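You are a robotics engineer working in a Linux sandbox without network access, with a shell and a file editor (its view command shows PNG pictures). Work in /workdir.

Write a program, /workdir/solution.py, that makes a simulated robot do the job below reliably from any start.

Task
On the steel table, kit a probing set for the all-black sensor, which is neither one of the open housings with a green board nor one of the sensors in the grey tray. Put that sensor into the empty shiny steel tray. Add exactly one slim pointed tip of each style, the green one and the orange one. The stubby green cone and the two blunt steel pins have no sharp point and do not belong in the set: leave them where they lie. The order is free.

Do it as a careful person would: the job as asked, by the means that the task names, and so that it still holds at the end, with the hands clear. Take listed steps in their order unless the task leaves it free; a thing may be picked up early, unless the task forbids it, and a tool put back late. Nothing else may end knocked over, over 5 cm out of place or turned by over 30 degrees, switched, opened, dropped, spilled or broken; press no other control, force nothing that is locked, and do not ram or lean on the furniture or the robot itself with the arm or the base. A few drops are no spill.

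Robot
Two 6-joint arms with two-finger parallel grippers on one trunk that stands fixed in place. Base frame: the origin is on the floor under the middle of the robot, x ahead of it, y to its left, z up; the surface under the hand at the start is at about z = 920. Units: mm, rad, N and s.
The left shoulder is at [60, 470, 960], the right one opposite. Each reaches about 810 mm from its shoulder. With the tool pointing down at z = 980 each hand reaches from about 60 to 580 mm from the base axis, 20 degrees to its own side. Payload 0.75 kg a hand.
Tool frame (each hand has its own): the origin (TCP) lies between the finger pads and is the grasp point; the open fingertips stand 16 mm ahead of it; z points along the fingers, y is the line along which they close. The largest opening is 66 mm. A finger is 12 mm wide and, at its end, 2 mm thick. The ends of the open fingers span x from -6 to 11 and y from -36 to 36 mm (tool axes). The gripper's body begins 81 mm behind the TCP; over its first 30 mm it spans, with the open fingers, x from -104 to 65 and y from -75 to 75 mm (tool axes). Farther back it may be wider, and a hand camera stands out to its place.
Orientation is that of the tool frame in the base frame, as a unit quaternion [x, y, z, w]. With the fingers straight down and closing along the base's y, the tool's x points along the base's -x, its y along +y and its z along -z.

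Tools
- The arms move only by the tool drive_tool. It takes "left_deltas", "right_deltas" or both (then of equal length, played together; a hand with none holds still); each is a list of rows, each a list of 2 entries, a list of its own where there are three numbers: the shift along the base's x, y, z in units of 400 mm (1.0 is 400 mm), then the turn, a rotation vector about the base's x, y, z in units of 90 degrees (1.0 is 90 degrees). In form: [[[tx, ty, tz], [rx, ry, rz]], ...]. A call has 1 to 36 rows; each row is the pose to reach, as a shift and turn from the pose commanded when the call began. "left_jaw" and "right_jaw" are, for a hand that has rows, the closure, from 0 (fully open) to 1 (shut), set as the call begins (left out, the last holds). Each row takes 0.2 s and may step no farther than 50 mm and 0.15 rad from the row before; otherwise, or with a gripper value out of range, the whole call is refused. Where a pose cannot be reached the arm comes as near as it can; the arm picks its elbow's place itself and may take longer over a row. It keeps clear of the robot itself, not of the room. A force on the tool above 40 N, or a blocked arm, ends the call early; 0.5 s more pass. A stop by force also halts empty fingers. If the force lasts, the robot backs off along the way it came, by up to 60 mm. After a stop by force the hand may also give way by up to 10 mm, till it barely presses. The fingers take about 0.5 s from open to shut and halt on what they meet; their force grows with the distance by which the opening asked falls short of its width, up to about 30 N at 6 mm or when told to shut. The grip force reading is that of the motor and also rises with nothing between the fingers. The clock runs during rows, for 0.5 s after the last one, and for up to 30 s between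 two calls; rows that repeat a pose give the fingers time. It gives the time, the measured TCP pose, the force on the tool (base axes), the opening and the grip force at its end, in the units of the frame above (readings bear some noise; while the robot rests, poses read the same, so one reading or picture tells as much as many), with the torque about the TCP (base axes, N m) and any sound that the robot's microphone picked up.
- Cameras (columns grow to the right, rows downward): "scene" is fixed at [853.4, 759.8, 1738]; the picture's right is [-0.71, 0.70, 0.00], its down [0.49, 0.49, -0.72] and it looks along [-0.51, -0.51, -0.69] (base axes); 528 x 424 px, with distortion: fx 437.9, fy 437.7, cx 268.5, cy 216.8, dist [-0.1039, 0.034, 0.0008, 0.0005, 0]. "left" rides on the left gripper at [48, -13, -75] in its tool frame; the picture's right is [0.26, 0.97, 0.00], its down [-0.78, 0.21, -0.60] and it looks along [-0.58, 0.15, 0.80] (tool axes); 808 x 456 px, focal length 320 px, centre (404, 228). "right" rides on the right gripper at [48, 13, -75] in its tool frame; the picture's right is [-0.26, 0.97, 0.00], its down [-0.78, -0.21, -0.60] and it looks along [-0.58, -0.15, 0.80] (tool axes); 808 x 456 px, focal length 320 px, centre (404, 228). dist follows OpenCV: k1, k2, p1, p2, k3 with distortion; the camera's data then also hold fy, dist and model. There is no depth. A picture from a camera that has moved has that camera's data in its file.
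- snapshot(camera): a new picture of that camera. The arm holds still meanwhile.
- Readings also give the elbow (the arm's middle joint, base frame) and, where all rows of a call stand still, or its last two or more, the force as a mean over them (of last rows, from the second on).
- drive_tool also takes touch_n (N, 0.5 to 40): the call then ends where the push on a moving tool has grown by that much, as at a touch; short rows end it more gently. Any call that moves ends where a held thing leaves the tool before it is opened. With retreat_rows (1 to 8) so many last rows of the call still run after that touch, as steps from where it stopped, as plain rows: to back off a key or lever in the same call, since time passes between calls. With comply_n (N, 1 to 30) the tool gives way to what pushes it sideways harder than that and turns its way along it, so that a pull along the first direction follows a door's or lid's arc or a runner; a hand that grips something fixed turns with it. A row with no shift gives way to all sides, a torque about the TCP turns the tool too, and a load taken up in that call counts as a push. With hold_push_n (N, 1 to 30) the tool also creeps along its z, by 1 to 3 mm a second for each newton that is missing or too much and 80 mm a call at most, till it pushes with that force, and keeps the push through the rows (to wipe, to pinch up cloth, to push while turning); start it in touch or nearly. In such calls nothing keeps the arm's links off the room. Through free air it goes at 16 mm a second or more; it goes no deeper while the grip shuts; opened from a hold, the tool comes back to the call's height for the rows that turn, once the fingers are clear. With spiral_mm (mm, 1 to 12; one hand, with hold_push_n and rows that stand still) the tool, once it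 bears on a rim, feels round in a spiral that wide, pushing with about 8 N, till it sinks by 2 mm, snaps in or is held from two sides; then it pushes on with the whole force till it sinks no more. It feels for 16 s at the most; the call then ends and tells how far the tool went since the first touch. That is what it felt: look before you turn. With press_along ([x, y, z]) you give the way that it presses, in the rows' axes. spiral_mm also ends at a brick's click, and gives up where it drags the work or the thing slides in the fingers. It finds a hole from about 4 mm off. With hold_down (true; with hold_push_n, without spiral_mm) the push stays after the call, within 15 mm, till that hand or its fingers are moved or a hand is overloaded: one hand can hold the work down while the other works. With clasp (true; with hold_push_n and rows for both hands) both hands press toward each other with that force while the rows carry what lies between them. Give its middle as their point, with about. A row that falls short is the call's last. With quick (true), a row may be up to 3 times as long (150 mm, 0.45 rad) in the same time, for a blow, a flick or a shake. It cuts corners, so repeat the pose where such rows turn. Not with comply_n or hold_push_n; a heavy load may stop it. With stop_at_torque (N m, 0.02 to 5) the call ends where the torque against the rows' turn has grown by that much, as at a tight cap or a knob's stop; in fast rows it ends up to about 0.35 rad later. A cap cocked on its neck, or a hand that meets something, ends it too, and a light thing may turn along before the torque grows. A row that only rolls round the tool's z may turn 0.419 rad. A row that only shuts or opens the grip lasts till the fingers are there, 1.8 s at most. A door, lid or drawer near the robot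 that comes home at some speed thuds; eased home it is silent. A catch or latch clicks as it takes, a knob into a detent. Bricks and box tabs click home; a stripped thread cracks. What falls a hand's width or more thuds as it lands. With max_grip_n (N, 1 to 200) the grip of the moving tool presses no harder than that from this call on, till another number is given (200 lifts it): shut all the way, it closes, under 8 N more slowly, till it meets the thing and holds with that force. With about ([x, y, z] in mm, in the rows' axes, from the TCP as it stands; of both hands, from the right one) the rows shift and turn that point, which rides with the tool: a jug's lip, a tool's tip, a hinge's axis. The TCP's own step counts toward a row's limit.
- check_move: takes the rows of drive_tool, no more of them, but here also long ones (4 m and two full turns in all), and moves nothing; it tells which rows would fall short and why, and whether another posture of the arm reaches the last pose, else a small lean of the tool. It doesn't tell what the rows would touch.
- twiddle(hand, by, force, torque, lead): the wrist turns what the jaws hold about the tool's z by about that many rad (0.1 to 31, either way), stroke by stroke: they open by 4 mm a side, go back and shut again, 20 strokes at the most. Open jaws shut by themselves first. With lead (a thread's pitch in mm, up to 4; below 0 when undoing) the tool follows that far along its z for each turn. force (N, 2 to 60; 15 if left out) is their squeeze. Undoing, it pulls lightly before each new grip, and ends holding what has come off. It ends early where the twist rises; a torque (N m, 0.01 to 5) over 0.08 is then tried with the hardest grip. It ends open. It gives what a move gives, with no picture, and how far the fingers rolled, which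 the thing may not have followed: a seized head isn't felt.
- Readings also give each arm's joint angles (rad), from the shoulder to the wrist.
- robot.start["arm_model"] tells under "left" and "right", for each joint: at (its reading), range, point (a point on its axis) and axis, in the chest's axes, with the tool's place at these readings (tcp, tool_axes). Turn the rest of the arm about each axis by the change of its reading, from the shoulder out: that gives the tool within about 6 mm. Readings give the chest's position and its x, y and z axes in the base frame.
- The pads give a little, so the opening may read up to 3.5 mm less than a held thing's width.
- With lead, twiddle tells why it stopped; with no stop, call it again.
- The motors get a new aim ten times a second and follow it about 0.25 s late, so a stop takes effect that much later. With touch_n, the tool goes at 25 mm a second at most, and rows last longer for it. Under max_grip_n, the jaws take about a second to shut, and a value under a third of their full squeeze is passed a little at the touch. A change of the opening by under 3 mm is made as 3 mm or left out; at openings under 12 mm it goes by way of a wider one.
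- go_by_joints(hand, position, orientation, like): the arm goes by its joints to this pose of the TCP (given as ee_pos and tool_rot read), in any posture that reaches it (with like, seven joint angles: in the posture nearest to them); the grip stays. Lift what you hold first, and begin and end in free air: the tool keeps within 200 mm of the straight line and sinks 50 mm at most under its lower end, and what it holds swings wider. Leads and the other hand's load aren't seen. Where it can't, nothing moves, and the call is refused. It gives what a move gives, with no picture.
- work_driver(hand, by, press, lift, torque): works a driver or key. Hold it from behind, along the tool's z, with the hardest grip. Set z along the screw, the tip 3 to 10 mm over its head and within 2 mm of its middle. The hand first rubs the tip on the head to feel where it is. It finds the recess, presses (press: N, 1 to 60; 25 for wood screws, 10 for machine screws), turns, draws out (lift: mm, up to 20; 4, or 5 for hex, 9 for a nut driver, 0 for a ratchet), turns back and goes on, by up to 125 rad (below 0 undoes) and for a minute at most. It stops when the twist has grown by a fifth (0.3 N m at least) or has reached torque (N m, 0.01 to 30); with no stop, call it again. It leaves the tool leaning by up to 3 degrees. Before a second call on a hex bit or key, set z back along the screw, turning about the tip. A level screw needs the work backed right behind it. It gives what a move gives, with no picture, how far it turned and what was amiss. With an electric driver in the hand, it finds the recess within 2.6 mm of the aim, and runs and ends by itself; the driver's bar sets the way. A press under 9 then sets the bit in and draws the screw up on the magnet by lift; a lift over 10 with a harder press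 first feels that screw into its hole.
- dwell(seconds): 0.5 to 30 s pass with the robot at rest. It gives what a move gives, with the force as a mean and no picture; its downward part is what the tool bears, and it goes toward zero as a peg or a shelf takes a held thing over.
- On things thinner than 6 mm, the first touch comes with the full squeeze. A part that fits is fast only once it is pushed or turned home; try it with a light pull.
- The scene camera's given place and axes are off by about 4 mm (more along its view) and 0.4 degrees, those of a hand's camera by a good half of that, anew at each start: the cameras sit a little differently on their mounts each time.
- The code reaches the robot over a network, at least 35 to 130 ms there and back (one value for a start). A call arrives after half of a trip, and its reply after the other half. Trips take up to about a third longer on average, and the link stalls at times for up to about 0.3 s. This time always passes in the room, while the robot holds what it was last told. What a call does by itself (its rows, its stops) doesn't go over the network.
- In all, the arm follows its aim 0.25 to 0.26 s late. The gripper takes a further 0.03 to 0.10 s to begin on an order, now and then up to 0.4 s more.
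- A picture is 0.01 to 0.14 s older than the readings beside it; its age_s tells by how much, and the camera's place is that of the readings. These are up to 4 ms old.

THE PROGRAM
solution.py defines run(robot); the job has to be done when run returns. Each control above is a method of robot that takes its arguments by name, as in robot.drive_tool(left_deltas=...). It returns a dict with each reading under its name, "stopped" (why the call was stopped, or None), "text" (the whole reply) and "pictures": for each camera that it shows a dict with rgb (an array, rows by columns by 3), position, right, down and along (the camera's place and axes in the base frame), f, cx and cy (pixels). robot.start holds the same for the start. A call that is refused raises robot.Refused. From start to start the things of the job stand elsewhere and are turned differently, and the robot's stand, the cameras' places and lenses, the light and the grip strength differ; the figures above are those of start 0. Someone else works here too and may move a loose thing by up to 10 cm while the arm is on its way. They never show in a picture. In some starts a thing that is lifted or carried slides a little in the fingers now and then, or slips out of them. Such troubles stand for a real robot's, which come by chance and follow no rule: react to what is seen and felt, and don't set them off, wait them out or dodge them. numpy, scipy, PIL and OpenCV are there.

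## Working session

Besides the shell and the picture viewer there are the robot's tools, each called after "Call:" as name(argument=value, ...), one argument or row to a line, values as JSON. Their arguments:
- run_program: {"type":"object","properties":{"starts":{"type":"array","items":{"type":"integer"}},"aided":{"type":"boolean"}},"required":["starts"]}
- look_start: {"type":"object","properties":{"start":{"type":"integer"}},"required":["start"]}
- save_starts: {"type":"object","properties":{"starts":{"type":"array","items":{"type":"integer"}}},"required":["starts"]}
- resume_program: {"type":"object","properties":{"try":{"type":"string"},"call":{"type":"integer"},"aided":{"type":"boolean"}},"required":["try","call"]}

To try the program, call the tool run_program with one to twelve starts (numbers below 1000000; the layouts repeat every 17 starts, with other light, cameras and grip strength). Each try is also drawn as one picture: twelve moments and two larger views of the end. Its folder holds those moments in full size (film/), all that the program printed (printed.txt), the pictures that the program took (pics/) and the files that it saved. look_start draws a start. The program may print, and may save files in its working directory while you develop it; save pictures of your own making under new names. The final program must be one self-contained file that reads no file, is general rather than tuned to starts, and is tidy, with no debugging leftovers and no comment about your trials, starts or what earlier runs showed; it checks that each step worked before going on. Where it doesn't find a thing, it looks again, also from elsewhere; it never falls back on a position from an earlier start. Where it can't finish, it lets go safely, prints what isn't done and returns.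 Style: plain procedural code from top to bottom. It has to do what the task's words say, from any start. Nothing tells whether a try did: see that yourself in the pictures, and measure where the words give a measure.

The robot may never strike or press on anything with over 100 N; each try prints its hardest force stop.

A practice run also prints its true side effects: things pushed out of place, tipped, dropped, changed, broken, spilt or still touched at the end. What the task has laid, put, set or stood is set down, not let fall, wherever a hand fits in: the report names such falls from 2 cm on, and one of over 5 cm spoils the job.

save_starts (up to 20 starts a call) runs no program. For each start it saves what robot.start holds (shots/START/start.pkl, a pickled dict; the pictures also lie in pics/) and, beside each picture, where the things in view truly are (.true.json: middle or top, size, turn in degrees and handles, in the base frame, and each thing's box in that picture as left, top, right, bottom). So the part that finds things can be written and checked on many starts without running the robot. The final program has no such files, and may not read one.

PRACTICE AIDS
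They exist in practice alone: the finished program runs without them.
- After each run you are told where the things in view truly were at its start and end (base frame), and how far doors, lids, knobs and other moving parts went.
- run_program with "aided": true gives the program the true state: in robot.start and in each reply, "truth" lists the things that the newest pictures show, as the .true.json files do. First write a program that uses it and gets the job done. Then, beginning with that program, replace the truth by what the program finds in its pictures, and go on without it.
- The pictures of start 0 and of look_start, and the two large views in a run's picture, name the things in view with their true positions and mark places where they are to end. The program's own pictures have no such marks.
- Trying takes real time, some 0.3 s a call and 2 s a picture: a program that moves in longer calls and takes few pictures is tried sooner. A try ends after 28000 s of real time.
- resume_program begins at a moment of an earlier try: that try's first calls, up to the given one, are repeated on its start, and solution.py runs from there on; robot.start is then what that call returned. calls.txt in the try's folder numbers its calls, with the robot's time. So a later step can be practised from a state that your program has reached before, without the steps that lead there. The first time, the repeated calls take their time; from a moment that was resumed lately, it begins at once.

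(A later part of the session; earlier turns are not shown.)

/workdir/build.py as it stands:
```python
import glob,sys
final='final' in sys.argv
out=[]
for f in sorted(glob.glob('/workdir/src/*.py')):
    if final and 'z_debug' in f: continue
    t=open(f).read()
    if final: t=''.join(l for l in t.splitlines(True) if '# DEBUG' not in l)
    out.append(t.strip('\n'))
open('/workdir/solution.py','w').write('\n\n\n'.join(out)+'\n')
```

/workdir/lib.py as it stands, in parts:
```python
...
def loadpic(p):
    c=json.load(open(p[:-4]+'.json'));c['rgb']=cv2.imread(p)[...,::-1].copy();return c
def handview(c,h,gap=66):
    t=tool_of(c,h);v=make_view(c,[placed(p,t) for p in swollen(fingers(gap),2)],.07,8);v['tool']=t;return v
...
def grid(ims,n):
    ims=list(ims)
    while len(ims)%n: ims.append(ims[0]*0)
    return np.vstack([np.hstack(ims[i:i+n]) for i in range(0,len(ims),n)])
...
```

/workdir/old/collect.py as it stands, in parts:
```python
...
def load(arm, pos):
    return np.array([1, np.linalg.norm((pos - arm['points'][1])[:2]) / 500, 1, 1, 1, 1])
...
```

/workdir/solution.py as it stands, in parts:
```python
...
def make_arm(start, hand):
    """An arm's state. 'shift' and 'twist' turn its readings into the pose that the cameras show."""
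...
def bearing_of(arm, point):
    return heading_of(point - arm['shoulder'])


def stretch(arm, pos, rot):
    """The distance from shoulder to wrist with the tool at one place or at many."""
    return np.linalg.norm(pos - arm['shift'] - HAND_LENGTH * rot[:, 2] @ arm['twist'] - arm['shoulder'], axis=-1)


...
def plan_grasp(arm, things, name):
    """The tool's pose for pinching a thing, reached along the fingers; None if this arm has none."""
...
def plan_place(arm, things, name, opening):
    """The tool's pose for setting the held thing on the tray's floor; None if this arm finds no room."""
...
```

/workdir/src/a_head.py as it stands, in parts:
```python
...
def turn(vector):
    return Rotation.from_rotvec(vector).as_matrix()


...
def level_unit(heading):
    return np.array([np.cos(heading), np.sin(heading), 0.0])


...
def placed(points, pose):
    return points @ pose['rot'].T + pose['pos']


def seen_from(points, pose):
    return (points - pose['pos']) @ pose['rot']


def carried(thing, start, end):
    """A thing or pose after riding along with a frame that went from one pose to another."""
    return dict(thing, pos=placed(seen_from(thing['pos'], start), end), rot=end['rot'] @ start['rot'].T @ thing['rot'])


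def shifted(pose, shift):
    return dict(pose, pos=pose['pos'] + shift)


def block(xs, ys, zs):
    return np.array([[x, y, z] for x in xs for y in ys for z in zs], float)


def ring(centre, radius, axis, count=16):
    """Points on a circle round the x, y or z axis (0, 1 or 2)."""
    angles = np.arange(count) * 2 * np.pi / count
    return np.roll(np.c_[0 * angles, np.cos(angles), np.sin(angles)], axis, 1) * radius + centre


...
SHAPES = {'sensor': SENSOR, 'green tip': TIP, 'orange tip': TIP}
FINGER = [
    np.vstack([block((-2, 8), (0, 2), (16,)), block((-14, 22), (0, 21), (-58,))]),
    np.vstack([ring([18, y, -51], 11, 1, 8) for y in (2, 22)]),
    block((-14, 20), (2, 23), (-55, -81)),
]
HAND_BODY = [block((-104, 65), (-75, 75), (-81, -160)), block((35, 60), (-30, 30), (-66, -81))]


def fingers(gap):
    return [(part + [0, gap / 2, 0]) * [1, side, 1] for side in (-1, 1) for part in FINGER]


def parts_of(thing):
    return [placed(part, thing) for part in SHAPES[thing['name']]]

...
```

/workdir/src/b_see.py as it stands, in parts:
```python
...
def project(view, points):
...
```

Call:
run_program(
  starts=[5],
  aided=true,
)

```text
start 5: the program ran to its end; ended at 54 s after 26 calls; force stops 0; side effects: none; picture: runs/007_start5/film.png
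truly, at the start (base frame, mm): pressure sensor middle [673.0, 278.0, 957.0], turned 78.0 degrees; steel tray middle [412.0, 115.0, 945.0], turned -68.0 degrees; dosing nozzle middle [560.0, -67.0, 927.0], turned 0.0 degrees; dosing nozzle middle [460.0, -67.0, 927.0], turned 0.0 degrees; tumbling cone middle [723.0, 110.0, 932.0], turned -19.0 degrees; eight millimetre gauge pin middle [681.0, -63.0, 925.0], turned 0.0 degrees; nine millimetre gauge pin middle [421.0, 327.0, 926.0], turned 0.0 degrees
truly, at the end (base frame, mm): pressure sensor middle [673.0, 278.0, 957.0], turned 78.0 degrees; steel tray middle [412.0, 115.0, 945.0], turned -68.0 degrees; dosing nozzle middle [560.0, -67.0, 927.0], turned 0.0 degrees; dosing nozzle middle [460.0, -67.0, 927.0], turned 0.0 degrees; tumbling cone middle [723.0, 110.0, 932.0], turned -19.0 degrees; eight millimetre gauge pin middle [681.0, -63.0, 925.0], turned 0.0 degrees; nine millimetre gauge pin middle [421.0, 327.0, 926.0], turned 0.0 degrees
   move r 4 [ 340.  -90. 1090.] miss [ 0.   0.8 -3.6] [-0.5  0.1  0.1] stretch 576.0 gap 66.0
   move l 15 [ 340.  170. 1120.] miss [ 0.8  1.9 -0.9] [ 0.4 -0.4 -0.1] stretch 417.0 gap 66.0
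   move r 1 [ 340.  -90. 1090.] miss [1.2 0.2 1.8] [ 0.2 -0.2  0. ] stretch 576.0 gap 66.0
   move r 15 [ 340.  -90. 1090.] miss [ 0.9 -1.1  0.1] [ 0.3 -0.6 -0.3] stretch 576.0 gap 66.0
   move r 15 [ 340.  -90. 1090.] miss [-1.5  1.1 -0.6] [0.5 0.2 0.2] stretch 576.0 gap 66.0
   move r 35 [ 340.  -90. 1090.] miss [-0.6 -0.4  0.3] [-0.6  0.6 -0. ] stretch 576.0 gap 66.0
   move l 13 [ 330.  470. 1110.] miss [-0.1  1.2  0.2] [-0.5  0.1 -0.1] stretch 442.0 gap 66.0
   move r 15 [ 356.   -8. 1060.] miss [ 0.3 -0.1 -0.9] [-0.1 -0.6  0.1] stretch 560.0 gap 66.0
560 1060 22.231958978011814
   move r 4 [ 368.   10. 1020.] miss [-0.4  1.4  0.5] [-0.2 -0.3  0.2] stretch 560.0 gap 66.0
560 1020 20.47242047243071
   move r 4 [ 366.    7. 1060.] miss [-0.4 -0.8  2.2] [0.2 0.2 0.1] stretch 575.0 gap 66.0
575 1060 22.24724702069899
   move r 4 [ 377.   24. 1020.] miss [2.1 0.2 2.4] [-0.1 -0.4 -0.1] stretch 575.0 gap 66.0
575 1020 22.57387870969453
   move r 4 [ 372.   16. 1060.] miss [-0.4 -1.2  5.5] [ 0.  -0.4 -0.1] stretch 585.0 gap 66.0
585 1060 8.472307831990053
   move r 5 [ 383.   34. 1020.] miss [-0.1  1.2  2.5] [ 0.4 -0.2  0.2] stretch 585.0 gap 66.0
585 1020 26.104980367738257
   move r 4 [ 376.   23. 1060.] miss [-1.2 -0.6  3.1] [ 0.5 -0.3 -0.2] stretch 592.0 gap 66.0
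592 1060 7.11125867902441
   move r 5 [ 387.   40. 1020.] miss [2.4 2.6 9.8] [ 1.6 -1.1 -0.1] stretch 592.0 gap 66.0
592 1020 28.635118299039732
   move r 3 [ 380.   29. 1060.] miss [ 0.5  0.6 -0.1] [ 0.2 -0.3  0.1] stretch 598.0 gap 66.0
598 1060 20.158869015894716
   move r 4 [ 391.   46. 1020.] miss [1.5 2.3 6.4] [ 0.9 -0.6 -0. ] stretch 598.0 gap 66.0
598 1020 4.988987873306569
   move r 4 [ 383.   34. 1060.] miss [-1.7 -3.8 16.3] [ 1.  -0.7 -0.1] stretch 603.0 gap 66.0
603 1060 24.279621084357967
   move r 6 [ 394.   50. 1020.] miss [1.2 1.8 6.1] [ 1.1 -0.7 -0.1] stretch 603.0 gap 66.0
603 1020 8.268615361715648
   move r 6 [ 366.    7. 1060.] miss [-0.9 -0.8 -3.6] [-0.7  0.4 -0.1] stretch 575.0 gap 66.0
575 1060 8.336666000266533
   move r 4 [ 377.   24. 1020.] miss [0.3 1.1 0.9] [ 0.   0.1 -0.1] stretch 575.0 gap 66.0
575 1020 23.63133512944201
```

```bash
cd /workdir && ls runs/007_start5 runs/007_start5/pics && cat > t10.py <<'EOF'
from lib import *
log=pickle.load(open('runs/007_start5/log.pkl','rb'))
P=sorted(glob.glob('runs/007_start5/pics/*_left.png'))[1:]
ims=[]
for p,(R,L) in zip(P,log):
    v=handview(loadpic(p),'left')
    im=np.ascontiguousarray((255*np.clip(v['rgb'][...,::-1]/170.,0,1)**.6).astype(np.uint8))
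    for part in fingers(66)+HAND_BODY:
        cv2.polylines(im,[cv2.convexHull(project(v,placed(part,R)).astype(np.int32))],True,(0,255,255),1)
    ims.append(cv2.resize(im[::-1,::-1],None,fx=1.2,fy=1.2))
cv2.imwrite('z.png',grid(ims,2))
EOF
python t10.py
```

```text
runs/007_start5:
calls.txt
film
film.png
log.pkl
pics
printed.txt
solution.py

runs/007_start5/pics:
000_left.json
000_left.png
000_right.json
000_right.png
000_scene.json
000_scene.png
005_left.json
005_left.png
007_left.json
007_left.png
010_left.json
010_left.png
014_left.json
014_left.png
```

View /workdir/z.png

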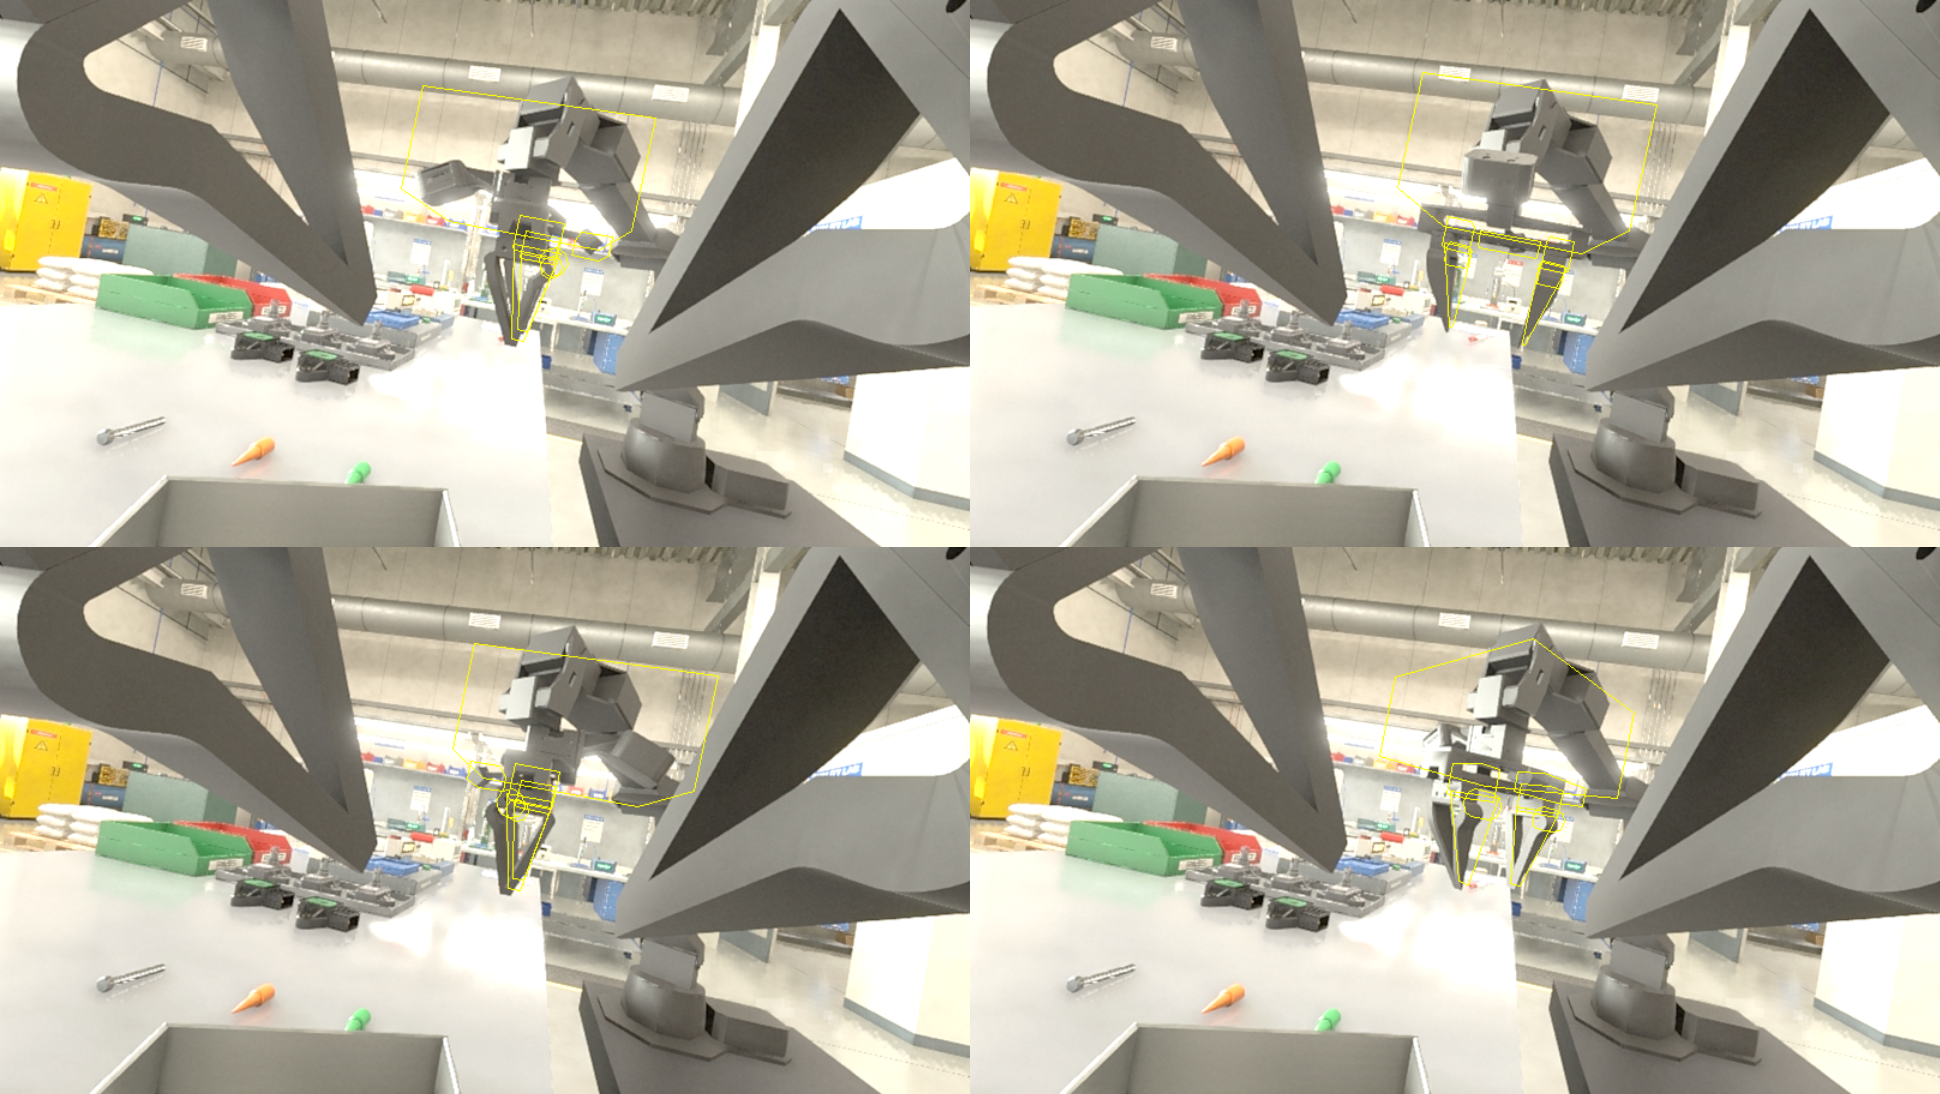

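```bash
cd /workdir && cat > t10.py <<'EOF'
from lib import *
log=pickle.load(open('runs/007_start5/log.pkl','rb'))
P=sorted(glob.glob('runs/007_start5/pics/*_left.png'))[1:]
ims=[]
for (p,(R,L)),(ax,off) in zip(zip(P,log),((0,[-2,-2]),(1,[0,0]),(0,[0,0]))):
    v=handview(loadpic(p),'left')
    xs=np.arange(-130,130,.4);zs=np.arange(-200,30,.4)
    X,Z=np.meshgrid(xs,zs)
    Q=np.dstack([X,0*X,Z]) if ax==0 else np.dstack([0*X,X,Z])
    im=cv2.remap(v['rgb'][...,::-1].copy(),project(v,placed(Q,R)).astype(np.float32),None,cv2.INTER_CUBIC)
    im=np.ascontiguousarray((255*np.clip(im/190.,0,1)**.7).astype(np.uint8))
    for x in range(-120,130,20):
        cv2.line(im,(int((x+130)/.4),0),(int((x+130)/.4),600),(0,160,255),1);cv2.putText(im,str(x),(int((x+130)/.4),12),0,.4,(0,0,255))
    for z in range(-180,30,20):
        cv2.line(im,(0,int((z+200)/.4)),(700,int((z+200)/.4)),(0,160,255),1);cv2.putText(im,str(z),(0,int((z+200)/.4)),0,.4,(0,0,255))
    ims.append(im)
cv2.imwrite('z.png',grid(ims,3))
EOF
python t10.py
```

```text
(no output)
```

View /workdir/z.png

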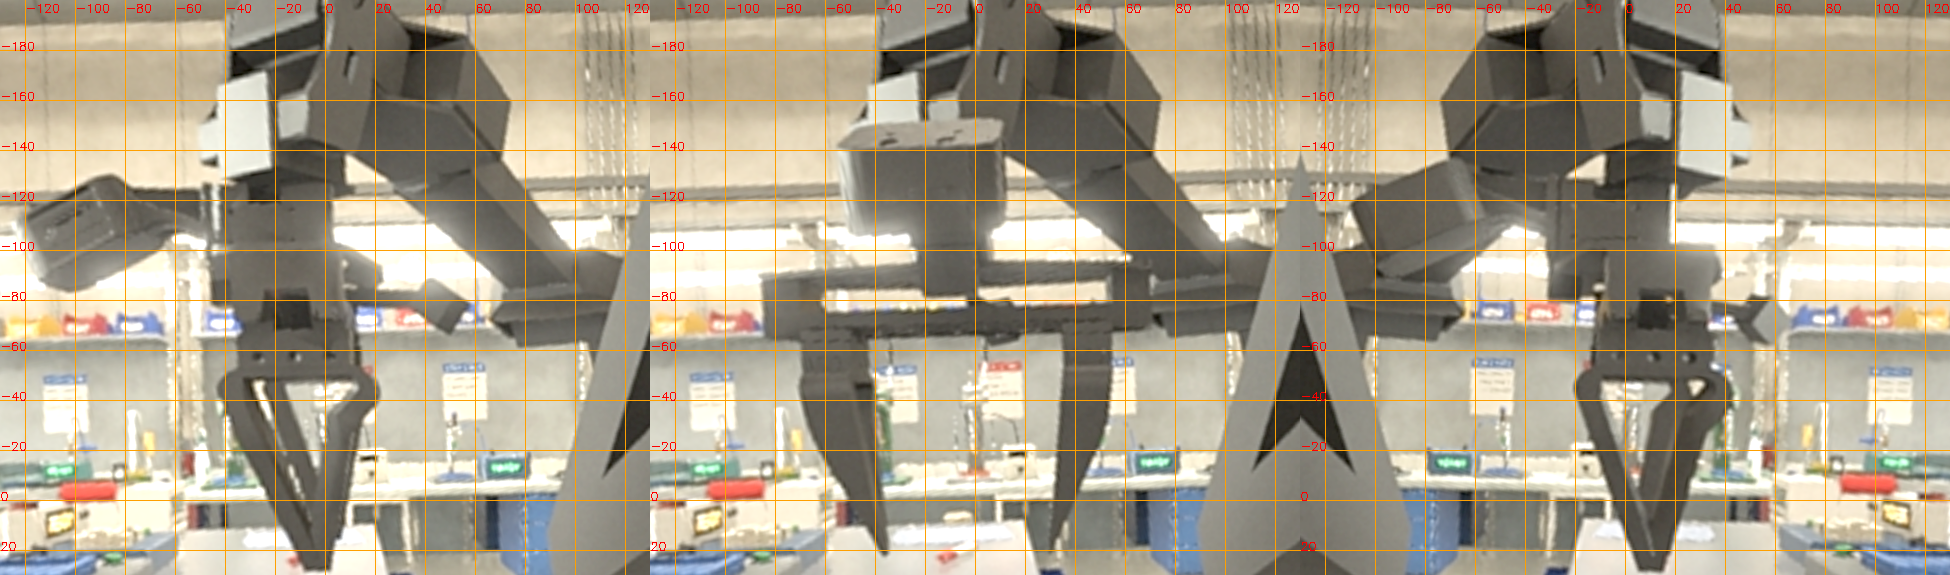

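```bash
cd /workdir && python - <<'EOF'
s=open('src/a_head.py').read()
a=s.index("FINGER = [");b=s.index("def fingers")
s=s[:a]+'''FINGER = [
    np.vstack([block((-2, 8), (0, 2), (16,)), block((-14, 22), (0, 21), (-58,)), block((-27,), (12, 21), (-51,))]),
    np.vstack([ring([18, y, -51], 11, 1, 8) for y in (2, 22)]),
    block((-21, 20), (2, 23), (-55, -75)),
]
HAND_BODY = [
    block((-22, 22), (-76, 76), (-72, -100)),
    np.vstack([block((55,), (-25, 25), (-71,)), block((20, 66), (-25, 25), (-83, -95))]),
    block((-104, -30), (-25, 25), (-90, -138)),
    block((-35, 35), (-35, 35), (-100, -200)),
]


'''+s[b:]
open('src/a_head.py','w').write(s)
EOF
python build.py && cat > t11.py <<'EOF'
import solution as S, pickle, time, numpy as np, json,sys,os
os.makedirs('/tmp/w',exist_ok=True)
for s in range(17):
    st=pickle.load(open(f'shots/{s}/start.pkl','rb'))
    T=json.load(open(f'shots/{s}/pics/000_scene.true.json'))['things']
    g=lambda n:[x for x in T if x['name']==n]
    mk=lambda name,x,z,yaw=None:dict(name=name,pos=np.r_[x['centre'][:2],z],rot=S.turn(S.UP*np.radians(x['yaw'] if yaw is None else yaw)))
    things={'tray':mk('tray',g('steel tray')[0],920),'sensor':mk('sensor',g('pressure sensor')[0],920)}
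    for n,x in zip(('orange tip','green tip'),g('dosing nozzle')): things[n]=S.shifted(mk(n,x,928,90),[0,-13,0])
    arms={h:S.make_arm(st,h) for h in ('left','right')}
    if len(sys.argv)>1:
        for h,a in arms.items():
            b=S.bearing_of(a,things['tray']['pos']);a['twist']=S.turn(np.cross(S.level_unit(b),S.UP)*np.radians(float(sys.argv[1])))
    o=f'{s:2d}'
    for n,h in zip(S.KIT,('left','right','right')):
        arm=arms[h];G=S.plan_grasp(arm,things,n)
        if G is None: o+=' | NO GRASP';continue
        d=lambda p:f"c{p['cost']:4.1f} l{np.degrees(np.arccos(-p['rot'][2,2])):2.0f} s{S.stretch(arm,p['pos'],p['rot']):.0f}"
        th=things[n];arm['holds']=dict(th,pos=S.seen_from(th['pos'],G),rot=G['rot'].T@th['rot']);arm['level']=G['rot']
        p=S.plan_place(arm,things,n,32)
        if p is None: o+=f' | {d(G)} NO PLACE';continue
        things[n]=S.carried(th,G,p);arm['holds']=None
        o+=f" | {d(G)} > {d(p)} {S.seen_from(things[n]['pos'],things['tray']).round().astype(int)}"
    print(o)
EOF
(python t11.py > t1.out & python t11.py 6 > t3.out; wait); cat t1.out; echo; cat t3.out
```

```text
 0 | c 0.0 l33 s549 > c 2.4 l33 s462 [ 35 -16   2] | c 0.3 l 1 s486 > c 2.5 l 1 s553 [-36  48  10] | c 0.4 l 1 s562 > c 7.3 l 5 s545 [-72  56  11]
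 1 | c 0.1 l38 s556 > c 2.5 l38 s451 [-25  16   2] | c 0.3 l 1 s458 > c 2.4 l 1 s538 [ 45 -48  10] | c 0.4 l 1 s537 > c 4.8 l 1 s500 [-75 -45  10]
 2 | c 0.1 l38 s550 > c 4.3 l38 s522 [ 35 -16   2] | c 0.3 l 1 s458 > c 5.3 l 1 s531 [63 57 10] | c 0.4 l 1 s537 > c11.5 l 1 s566 [18 57 10]
 3 | c 0.0 l33 s505 > c 3.4 l33 s501 [-35  16   2] | c 0.3 l 1 s458 > c 2.4 l 1 s520 [ 27 -48  10] | c 0.4 l 1 s537 > c 7.9 l 1 s454 [-75 -55  10]
 4 | c 0.4 l42 s562 > c 1.5 l42 s386 [-33  16   2] | c 0.3 l 1 s523 > c11.4 l16 s581 [ 36 -37  12] | c 2.7 l15 s566 > c10.5 l 6 s566 [-62 -56  11]
 5 | c 0.1 l38 s551 > c 1.3 l38 s400 [-33  -9   2] | c 0.8 l10 s563 > c12.6 l26 s574 [ 54 -26  12] | c 7.9 l33 s575 > c13.3 l42 s568 [44 30 11]
 6 | c 0.4 l42 s555 > c 4.4 l42 s524 [ 27 -24   2] | c 0.3 l 1 s458 > c 4.1 l 1 s499 [75 45 10] | c 0.4 l 1 s537 > c 4.7 l 1 s558 [-18  57  10]
 7 | c 0.0 l33 s464 > c 4.4 l33 s540 [-35  25   2] | c 0.3 l 1 s458 > c 2.4 l 5 s525 [ 18 -58  11] | c 0.4 l 1 s537 > c 4.4 l 1 s469 [-75 -45  10]
 8 | c 0.0 l33 s484 > c 2.6 l33 s463 [-26  -7   2] | c 0.3 l 1 s523 > c 3.5 l 5 s559 [ 65 -27  11] | c 2.7 l15 s566 > c 4.3 l15 s549 [55 36 10]
 9 | c 0.0 l33 s525 > c 5.8 l33 s568 [35 26  2] | c 0.3 l 1 s458 > c 3.2 l 1 s548 [-66  36  10] | c 0.4 l 1 s537 > c 4.4 l 5 s569 [-65  -9  11]
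10 | c 0.3 l38 s565 > c 2.9 l38 s468 [-33  -9   2] | c 0.3 l 1 s458 > c 2.5 l 1 s516 [ 66 -35  10] | c 0.4 l 1 s537 > c 3.4 l 1 s562 [66 18 10]
11 | c 0.0 l33 s541 > c 2.7 l33 s470 [ 35 -17   2] | c 0.3 l 1 s518 > c 7.4 l 5 s570 [63 56 11] | c 1.2 l10 s566 > c 8.6 l19 s571 [-36  36  11]
12 | c 0.0 l33 s459 > c 3.0 l33 s485 [-34   8   2] | c 0.3 l 1 s523 > c10.7 l16 s579 [ 54 -37  12] | c 2.7 l15 s566 > c13.2 l15 s559 [ 27 -55  10]
13 | c 0.0 l33 s538 > c 1.2 l33 s409 [ 27 -25   2] | c 0.8 l10 s563 > c11.8 l10 s574 [72 56 10] | c 7.9 l33 s574 > c14.3 l33 s569 [-19  25  10]
14 | c 0.0 l33 s541 > c 5.6 l33 s569 [-36  25   2] | c 0.4 l 1 s474 > c 2.1 l 5 s494 [  9 -58  11] | c 0.5 l 1 s561 > c 3.3 l 1 s432 [-62 -57  10]
15 | c 0.0 l33 s544 > c 3.0 l33 s488 [-25  17   2] | c 0.3 l 1 s518 > c12.8 l 5 s575 [-72 -65  11] | c 1.2 l10 s566 > c17.0 l15 s581 [-36 -46  11]
16 | c 0.0 l33 s539 > c 2.3 l33 s450 [34 17  2] | c 0.3 l 1 s486 > c 2.5 l 1 s527 [-66  36  10] | c 0.4 l 1 s562 > c 3.1 l 1 s557 [-66  -9  10]

 0 | c 0.1 l38 s549 > c 2.4 l38 s467 [ 35 -16   2] | c 0.3 l 1 s504 > c 2.9 l 5 s558 [-36  47  11] | c 0.9 l10 s564 > c 7.9 l 1 s550 [ 1 57 11]
 1 | c 0.4 l42 s557 > c 2.5 l42 s456 [-24  16   2] | c 0.3 l 1 s475 > c 2.4 l 1 s557 [ 45 -48  10] | c 0.4 l 1 s554 > c 4.8 l 1 s519 [-75 -45  10]
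 2 | c 0.4 l42 s551 > c 4.2 l42 s527 [ 35 -15   2] | c 0.3 l 1 s476 > c 5.4 l 1 s555 [75 45 10] | c 0.4 l 1 s556 > c16.1 l 9 s573 [ 9 56 11]
 3 | c 0.0 l33 s521 > c 3.4 l33 s522 [-35  16   2] | c 0.3 l 1 s476 > c 2.4 l 1 s539 [ 27 -48  10] | c 0.4 l 1 s555 > c 7.9 l 1 s473 [-75 -55  10]
 4 | c 1.0 l47 s563 > c 1.5 l47 s390 [-33  16   2] | c 0.3 l 1 s541 > c14.4 l 5 s580 [-72 -65  11] | c 4.4 l24 s570 > c 8.4 l29 s569 [ 27 -26  11]
 5 | c 0.4 l42 s553 > c 1.3 l42 s398 [-33  -7   2] | c 1.8 l15 s565 > c17.7 l31 s579 [ 63 -25  12] | c11.0 l42 s570 > c16.2 l47 s573 [44 31 11]
 6 | c 0.9 l47 s556 > c 4.3 l47 s529 [ 27 -23   2] | c 0.3 l 1 s476 > c 4.1 l 1 s518 [75 45 10] | c 0.4 l 1 s556 > c 6.5 l 5 s563 [-8 47 11]
 7 | c 0.0 l33 s483 > c 4.4 l33 s561 [-35  25   2] | c 0.3 l 1 s476 > c 2.4 l 5 s543 [ 18 -58  11] | c 0.4 l 1 s556 > c 4.4 l 1 s488 [-75 -45  10]
 8 | c 0.0 l33 s501 > c 2.6 l33 s484 [-26  -7   2] | c 0.3 l 1 s541 > c 5.3 l 9 s562 [ 65 -36  11] | c 4.5 l24 s570 > c 6.0 l19 s565 [45 45 11]
 9 | c 0.0 l33 s543 > c10.3 l38 s574 [31 21  5] | c 0.3 l 1 s477 > c 3.4 l 1 s567 [-66  36  10] | c 0.4 l 1 s556 > c 8.4 l 9 s571 [-55   1  11]
10 | c 0.7 l42 s566 > c 2.9 l42 s467 [-33  -9   2] | c 0.3 l 1 s476 > c 2.2 l 1 s542 [ 46 -48  10] | c 0.4 l 1 s555 > c 4.4 l 5 s565 [65  9 11]
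11 | c 0.0 l33 s559 > c 2.7 l33 s490 [ 35 -17   2] | c 0.3 l 1 s537 > c10.6 l 9 s575 [63 56 11] | c 2.7 l19 s562 > c 8.4 l29 s572 [-45  26  11]
12 | c 0.0 l33 s478 > c 3.0 l33 s505 [-34   8   2] | c 0.3 l 1 s542 > c16.1 l16 s587 [ 36 -46  12] | c 4.6 l24 s570 > c11.2 l33 s561 [ 72 -16  11]
13 | c 0.0 l33 s557 > c 1.2 l33 s429 [ 27 -25   2] | c 1.8 l15 s565 > c17.5 l10 s589 [71 56 11] | c11.0 l42 s570 > c20.3 l42 s529 [62 15 10]
14 | c 0.0 l33 s559 > c10.3 l38 s567 [-35  29   5] | c 0.4 l 1 s492 > c 1.7 l 1 s516 [ 18 -48  10] | c 1.2 l10 s564 > c 4.1 l 6 s446 [-74 -45  11]
15 | c 0.1 l33 s563 > c 3.0 l33 s508 [-25  17   2] | c 0.3 l 1 s537 > c17.5 l 9 s583 [-72 -65  11] | c 2.7 l19 s562 > c20.6 l19 s575 [-45 -45  10]
16 | c 0.0 l33 s555 > c 2.3 l33 s471 [34 17  2] | c 0.3 l 1 s505 > c 2.5 l 1 s547 [-66  36  10] | c 0.9 l10 s564 > c 3.7 l10 s553 [-54   2  10]
```

Call:
run_program(
  starts=[0,5],
)

```text
start 0: the program ran to its end; ended at 312 s after 242 calls; force stops 0; side effects: none; picture: runs/008_start0/film.png
truly, at the start (base frame, mm): pressure sensor middle [656.0, 286.0, 957.0], turned -84.0 degrees; steel tray middle [355.0, 0.0, 945.0], turned 165.0 degrees; dosing nozzle middle [510.0, -167.0, 927.0], turned 0.0 degrees; dosing nozzle middle [410.0, -167.0, 927.0], turned 0.0 degrees; tumbling cone middle [684.0, 46.0, 932.0], turned 23.0 degrees; eight millimetre gauge pin middle [631.0, -163.0, 925.0], turned 0.0 degrees; nine millimetre gauge pin middle [371.0, 227.0, 926.0], turned 0.0 degrees
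truly, at the end (base frame, mm): pressure sensor middle [312.0, 22.0, 961.0], turned -140.0 degrees; steel tray middle [355.0, 0.0, 945.0], turned 165.0 degrees; dosing nozzle middle [510.0, -167.0, 927.0], turned 0.0 degrees; dosing nozzle middle [425.0, -164.0, 927.0], turned 5.0 degrees; tumbling cone middle [684.0, 46.0, 932.0], turned 23.0 degrees; eight millimetre gauge pin middle [631.0, -163.0, 925.0], turned 0.0 degrees; nine millimetre gauge pin middle [371.0, 227.0, 926.0], turned 0.0 degrees; staked housing middle [590.0, -435.0, 937.0], turned -95.0 degrees; returned sensor middle [590.0, -610.0, 961.0], turned 1.0 degrees; returned sensor middle [710.0, -610.0, 961.0], turned 2.0 degrees; incoming tray middle [710.0, -610.0, 930.0], turned 0.0 degrees; staked housing middle [730.0, -465.0, 937.0], turned -94.0 degrees
2] yaw -133 tilt 2.7 score 0.58 share 0.63 moved [-2.3  1.5 -4.8]
      twist [-1.1 -7.3  4.9] shift [-12.5   7.6   3.5]
=== kit orange tip 4
   move r 10 [ 330. -470. 1110.] miss [-0.1  1.6  0.8] [ 0.1 -0.5  0.2] stretch 462.0 gap 31.7
  look 83 t=280 wide orange tip: NONE 0.30/1.00/0.00 0.30/1.00/0.00 0.12/1.00/0.00
   move l 4 [ 370.  357. 1130.] miss [-1.1 -1.2  0.8] [-0.1 -0.2 -0.2] stretch 496.0 gap 32.0
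  look 84 t=281 wide ?: NONE 
   move l 4 [ 302.  245. 1130.] miss [ 1.7 -0.4 -0.3] [-0.2 -0.4  0.3] stretch 494.0 gap 32.0
  look 85 t=283 wide ?: NONE 
   move l 4 [ 210.  176. 1130.] miss [0.4 0.2 1.1] [-0.2 -0.1  0.3] stretch 493.0 gap 32.0
  look 86 t=285 wide ?: NONE 
   move l 11 [ 330.  470. 1110.] miss [0.9 0.1 1.9] [0.  0.1 0.1] stretch 444.0 gap 32.0
   move r 4 [ 370. -357. 1130.] miss [-1.4 -0.3  0.4] [ 0.2 -0.   0.2] stretch 514.0 gap 31.7
  look 87 t=290 wide ?: NONE 
   move r 4 [ 302. -245. 1130.] miss [ 2.3 -0.3  4.3] [ 0.  -0.2 -0. ] stretch 506.0 gap 31.7
  look 88 t=291 wide orange tip: NONE 0.45/1.00/0.00 0.45/1.00/0.00 0.45/1.00/0.00
   move r 4 [ 210. -176. 1130.] miss [ 1.1 -1.8  1.2] [0.4 0.1 0.2] stretch 498.0 gap 31.7
  look 89 t=293 wide ?: NONE 
   move r 10 [ 330. -470. 1110.] miss [-1.5  2.1  2.6] [ 0.1 -0.1 -0.2] stretch 462.0 gap 31.7
=== kit orange tip 5
  look 90 t=296 wide orange tip: NONE 0.28/1.00/0.00 0.28/1.00/0.00 0.14/1.00/0.00
   move l 4 [ 370.  357. 1130.] miss [-0.2 -1.   0.3] [ 0.1 -0.1 -0.2] stretch 496.0 gap 32.0
  look 91 t=298 wide ?: NONE 
   move l 4 [ 302.  245. 1130.] miss [ 1.6  1.8 -0. ] [ 0.1 -0.2  0.5] stretch 494.0 gap 32.0
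  look 92 t=299 wide ?: NONE 
   move l 4 [ 210.  176. 1130.] miss [ 0.4 -0.1  0.4] [-0.1 -0.2  0.1] stretch 493.0 gap 32.0
  look 93 t=301 wide ?: NONE 
   move l 11 [ 330.  470. 1110.] miss [1.7 0.2 0.5] [ 0.1 -0.1 -0. ] stretch 444.0 gap 32.0
   move r 4 [ 370. -357. 1130.] miss [-1.2  4.   1.3] [-0.3 -0.1  0.1] stretch 514.0 gap 31.7
  look 94 t=306 wide ?: NONE 
   move r 4 [ 302. -245. 1130.] miss [1.  2.6 1.2] [-0.  -0.4  0.3] stretch 506.0 gap 31.7
  look 95 t=307 wide orange tip: NONE 0.44/0.88/0.00 0.44/0.88/0.00 0.44/0.88/0.00
   move r 4 [ 210. -176. 1130.] miss [0.3 1.3 1.1] [ 0.6 -0.3  0.1] stretch 498.0 gap 31.7
  look 96 t=309 wide ?: NONE 
   move r 10 [ 330. -470. 1110.] miss [-2.7  0.7  0.2] [ 0.   0.  -0.3] stretch 462.0 gap 31.7
END [1, 5, 5] looks 96 clock 311.8 force 32 cpu 22 [[49.0, -15.0], [-106.0, 154.0]]
Not in the tray: green tip, orange tip

start 5: the program ran to its end; ended at 323 s after 214 calls; force stops 0; side effects: none; picture: runs/008_start5/film.png
truly, at the start (base frame, mm): pressure sensor middle [673.0, 278.0, 957.0], turned 78.0 degrees; steel tray middle [412.0, 115.0, 945.0], turned -68.0 degrees; dosing nozzle middle [560.0, -67.0, 927.0], turned 0.0 degrees; dosing nozzle middle [460.0, -67.0, 927.0], turned 0.0 degrees; tumbling cone middle [723.0, 110.0, 932.0], turned -19.0 degrees; eight millimetre gauge pin middle [681.0, -63.0, 925.0], turned 0.0 degrees; nine millimetre gauge pin middle [421.0, 327.0, 926.0], turned 0.0 degrees
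truly, at the end (base frame, mm): pressure sensor middle [389.0, 136.0, 961.0], turned 35.0 degrees; steel tray middle [412.0, 111.0, 945.0], turned -66.0 degrees; dosing nozzle middle [479.0, 75.0, 931.0], turned -65.0 degrees; dosing nozzle middle [407.0, 50.0, 931.0], turned -45.0 degrees; tumbling cone middle [723.0, 110.0, 932.0], turned -19.0 degrees; eight millimetre gauge pin middle [681.0, -63.0, 925.0], turned 0.0 degrees; nine millimetre gauge pin middle [421.0, 327.0, 926.0], turned 0.0 degrees; returned sensor middle [640.0, -510.0, 961.0], turned 1.0 degrees; staked housing middle [640.0, -335.0, 937.0], turned -95.0 degrees
ilt 2.6 score 0.89 share 1.00 moved [-1.3 -0.5 -2.6]
      twist [ 1.   0.5 -3. ] shift [ 5.6 -9.1 -2.7]
  off at grasp [3.2 4.5 4.4]
  gripped orange tip 13.7
   move r 3 [570. -86. 987.] miss [ 2.9 -3.3  0.2] [-1.1 -1.4  0.2] stretch 580.0 gap 13.7
   move r 2 [ 573.  -89. 1019.] miss [1.  1.6 1.4] [ 0.2 -0.5 -0.1] stretch 580.0 gap 13.7
   move r 9 [ 342.   -5. 1019.] miss [ 3.7  0.2 -1.4] [-0.7 -0.6 -0.4] stretch 496.0 gap 13.7
  look 79 t=302 right tray: [416.1 115.5 915.8] yaw 113 tilt 5.1 score 0.66 share 0.40 moved [ 3.9  5.2 -4.2]
      twist [ 0.  -1.2 -3. ] shift [ 5.6 -9.1  1.5]
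  place [-63. -27.  25.] lean 43.0 cost 15.6
   move r 6 [ 468.   66. 1019.] miss [ 1.4 -0.9 -1. ] [-0.2  0.1 -0.4] stretch 579.0 gap 13.6
  look 80 t=306 right tray: [416.  112.5 924.9] yaw 111 tilt 1.2 score 0.71 share 0.31 moved [-3.2 -1.1  4.9]
      twist [ 0.3 -1.  -3. ] shift [ 5.6 -9.1 -3.8]
   move r 7 [463.  64. 941.] miss [ 1.2 -0.5  3.6] [-0.2 -0.3 -0.3] stretch 574.0 gap 13.6
   move r 1 [463.  64. 936.] miss [2.6 0.4 6.4] [ 0.5 -1.   0.3] stretch 573.0 gap 13.6
  set down at [ 2.6  0.4 -2.6] 9 13.6
   move r 4 [ 467.   64. 1015.] miss [-2.1  1.2  2.3] [ 0.7  0.9 -0.6] stretch 579.0 gap 31.6
   move r 7 [ 337.  -15. 1080.] miss [-0.4  1.8  2.1] [ 1.  -0.4  0.2] stretch 580.0 gap 31.6
  look 81 t=316 right tray: [417.3 117.  924.4] yaw 114 tilt 3.6 score 0.65 share 0.46 moved [1.6 4.  4.4]
      twist [-1.3 -0.6 -3. ] shift [ 5.6 -9.1 -3.9]
  look 82 t=316 right sensor: NONE 0.71/0.31/0.91 0.69/0.32/0.91 0.69/0.32/0.91
   move r 1 [ 327.   12. 1080.] miss [-0.3 -0.5 -2.3] [-0.2  0.   0. ] stretch 581.0 gap 31.6
  look 83 t=318 right sensor: [398.3 140.  915.2] yaw 41 tilt 2.8 score 0.62 share 0.61 moved [-1.  -2.7 -6.8]
      twist [-0.5 -0.4 -3. ] shift [ 5.6 -9.1  1.3]
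  look 84 t=318 right green tip: [400.9  41.  936.9] yaw 45 tilt 1.2 score 0.90 share 1.00 moved [-6.5 -1.7  6.9]
      twist [-0.5 -0.4 -3. ] shift [ 5.6 -9.1 -5.5]
  look 85 t=318 right orange tip: NONE 
   move r 3 [ 416.   -5. 1080.] miss [-0.1 -0.2 -3.1] [-0.6  0.1  0. ] stretch 582.0 gap 31.6
  look 86 t=320 right orange tip: [471.1  66.1 934.7] yaw 25 tilt 1.3 score 0.96 share 1.00 moved [-0.  -0.4  4.7]
      twist [-0.5 -0.4 -3. ] shift [  5.6  -9.1 -10.2]
   move r 11 [ 330. -470. 1110.] miss [-0.5  1.8 -1.8] [0.2 0.4 0.3] stretch 448.0 gap 31.6
END [1, 1, 4] looks 86 clock 323.4 force 32 cpu 20 [[35.0, 5.0], [-59.0, 43.0], [-65.0, -31.0]]
The sensor and both tips lie in the tray.
```

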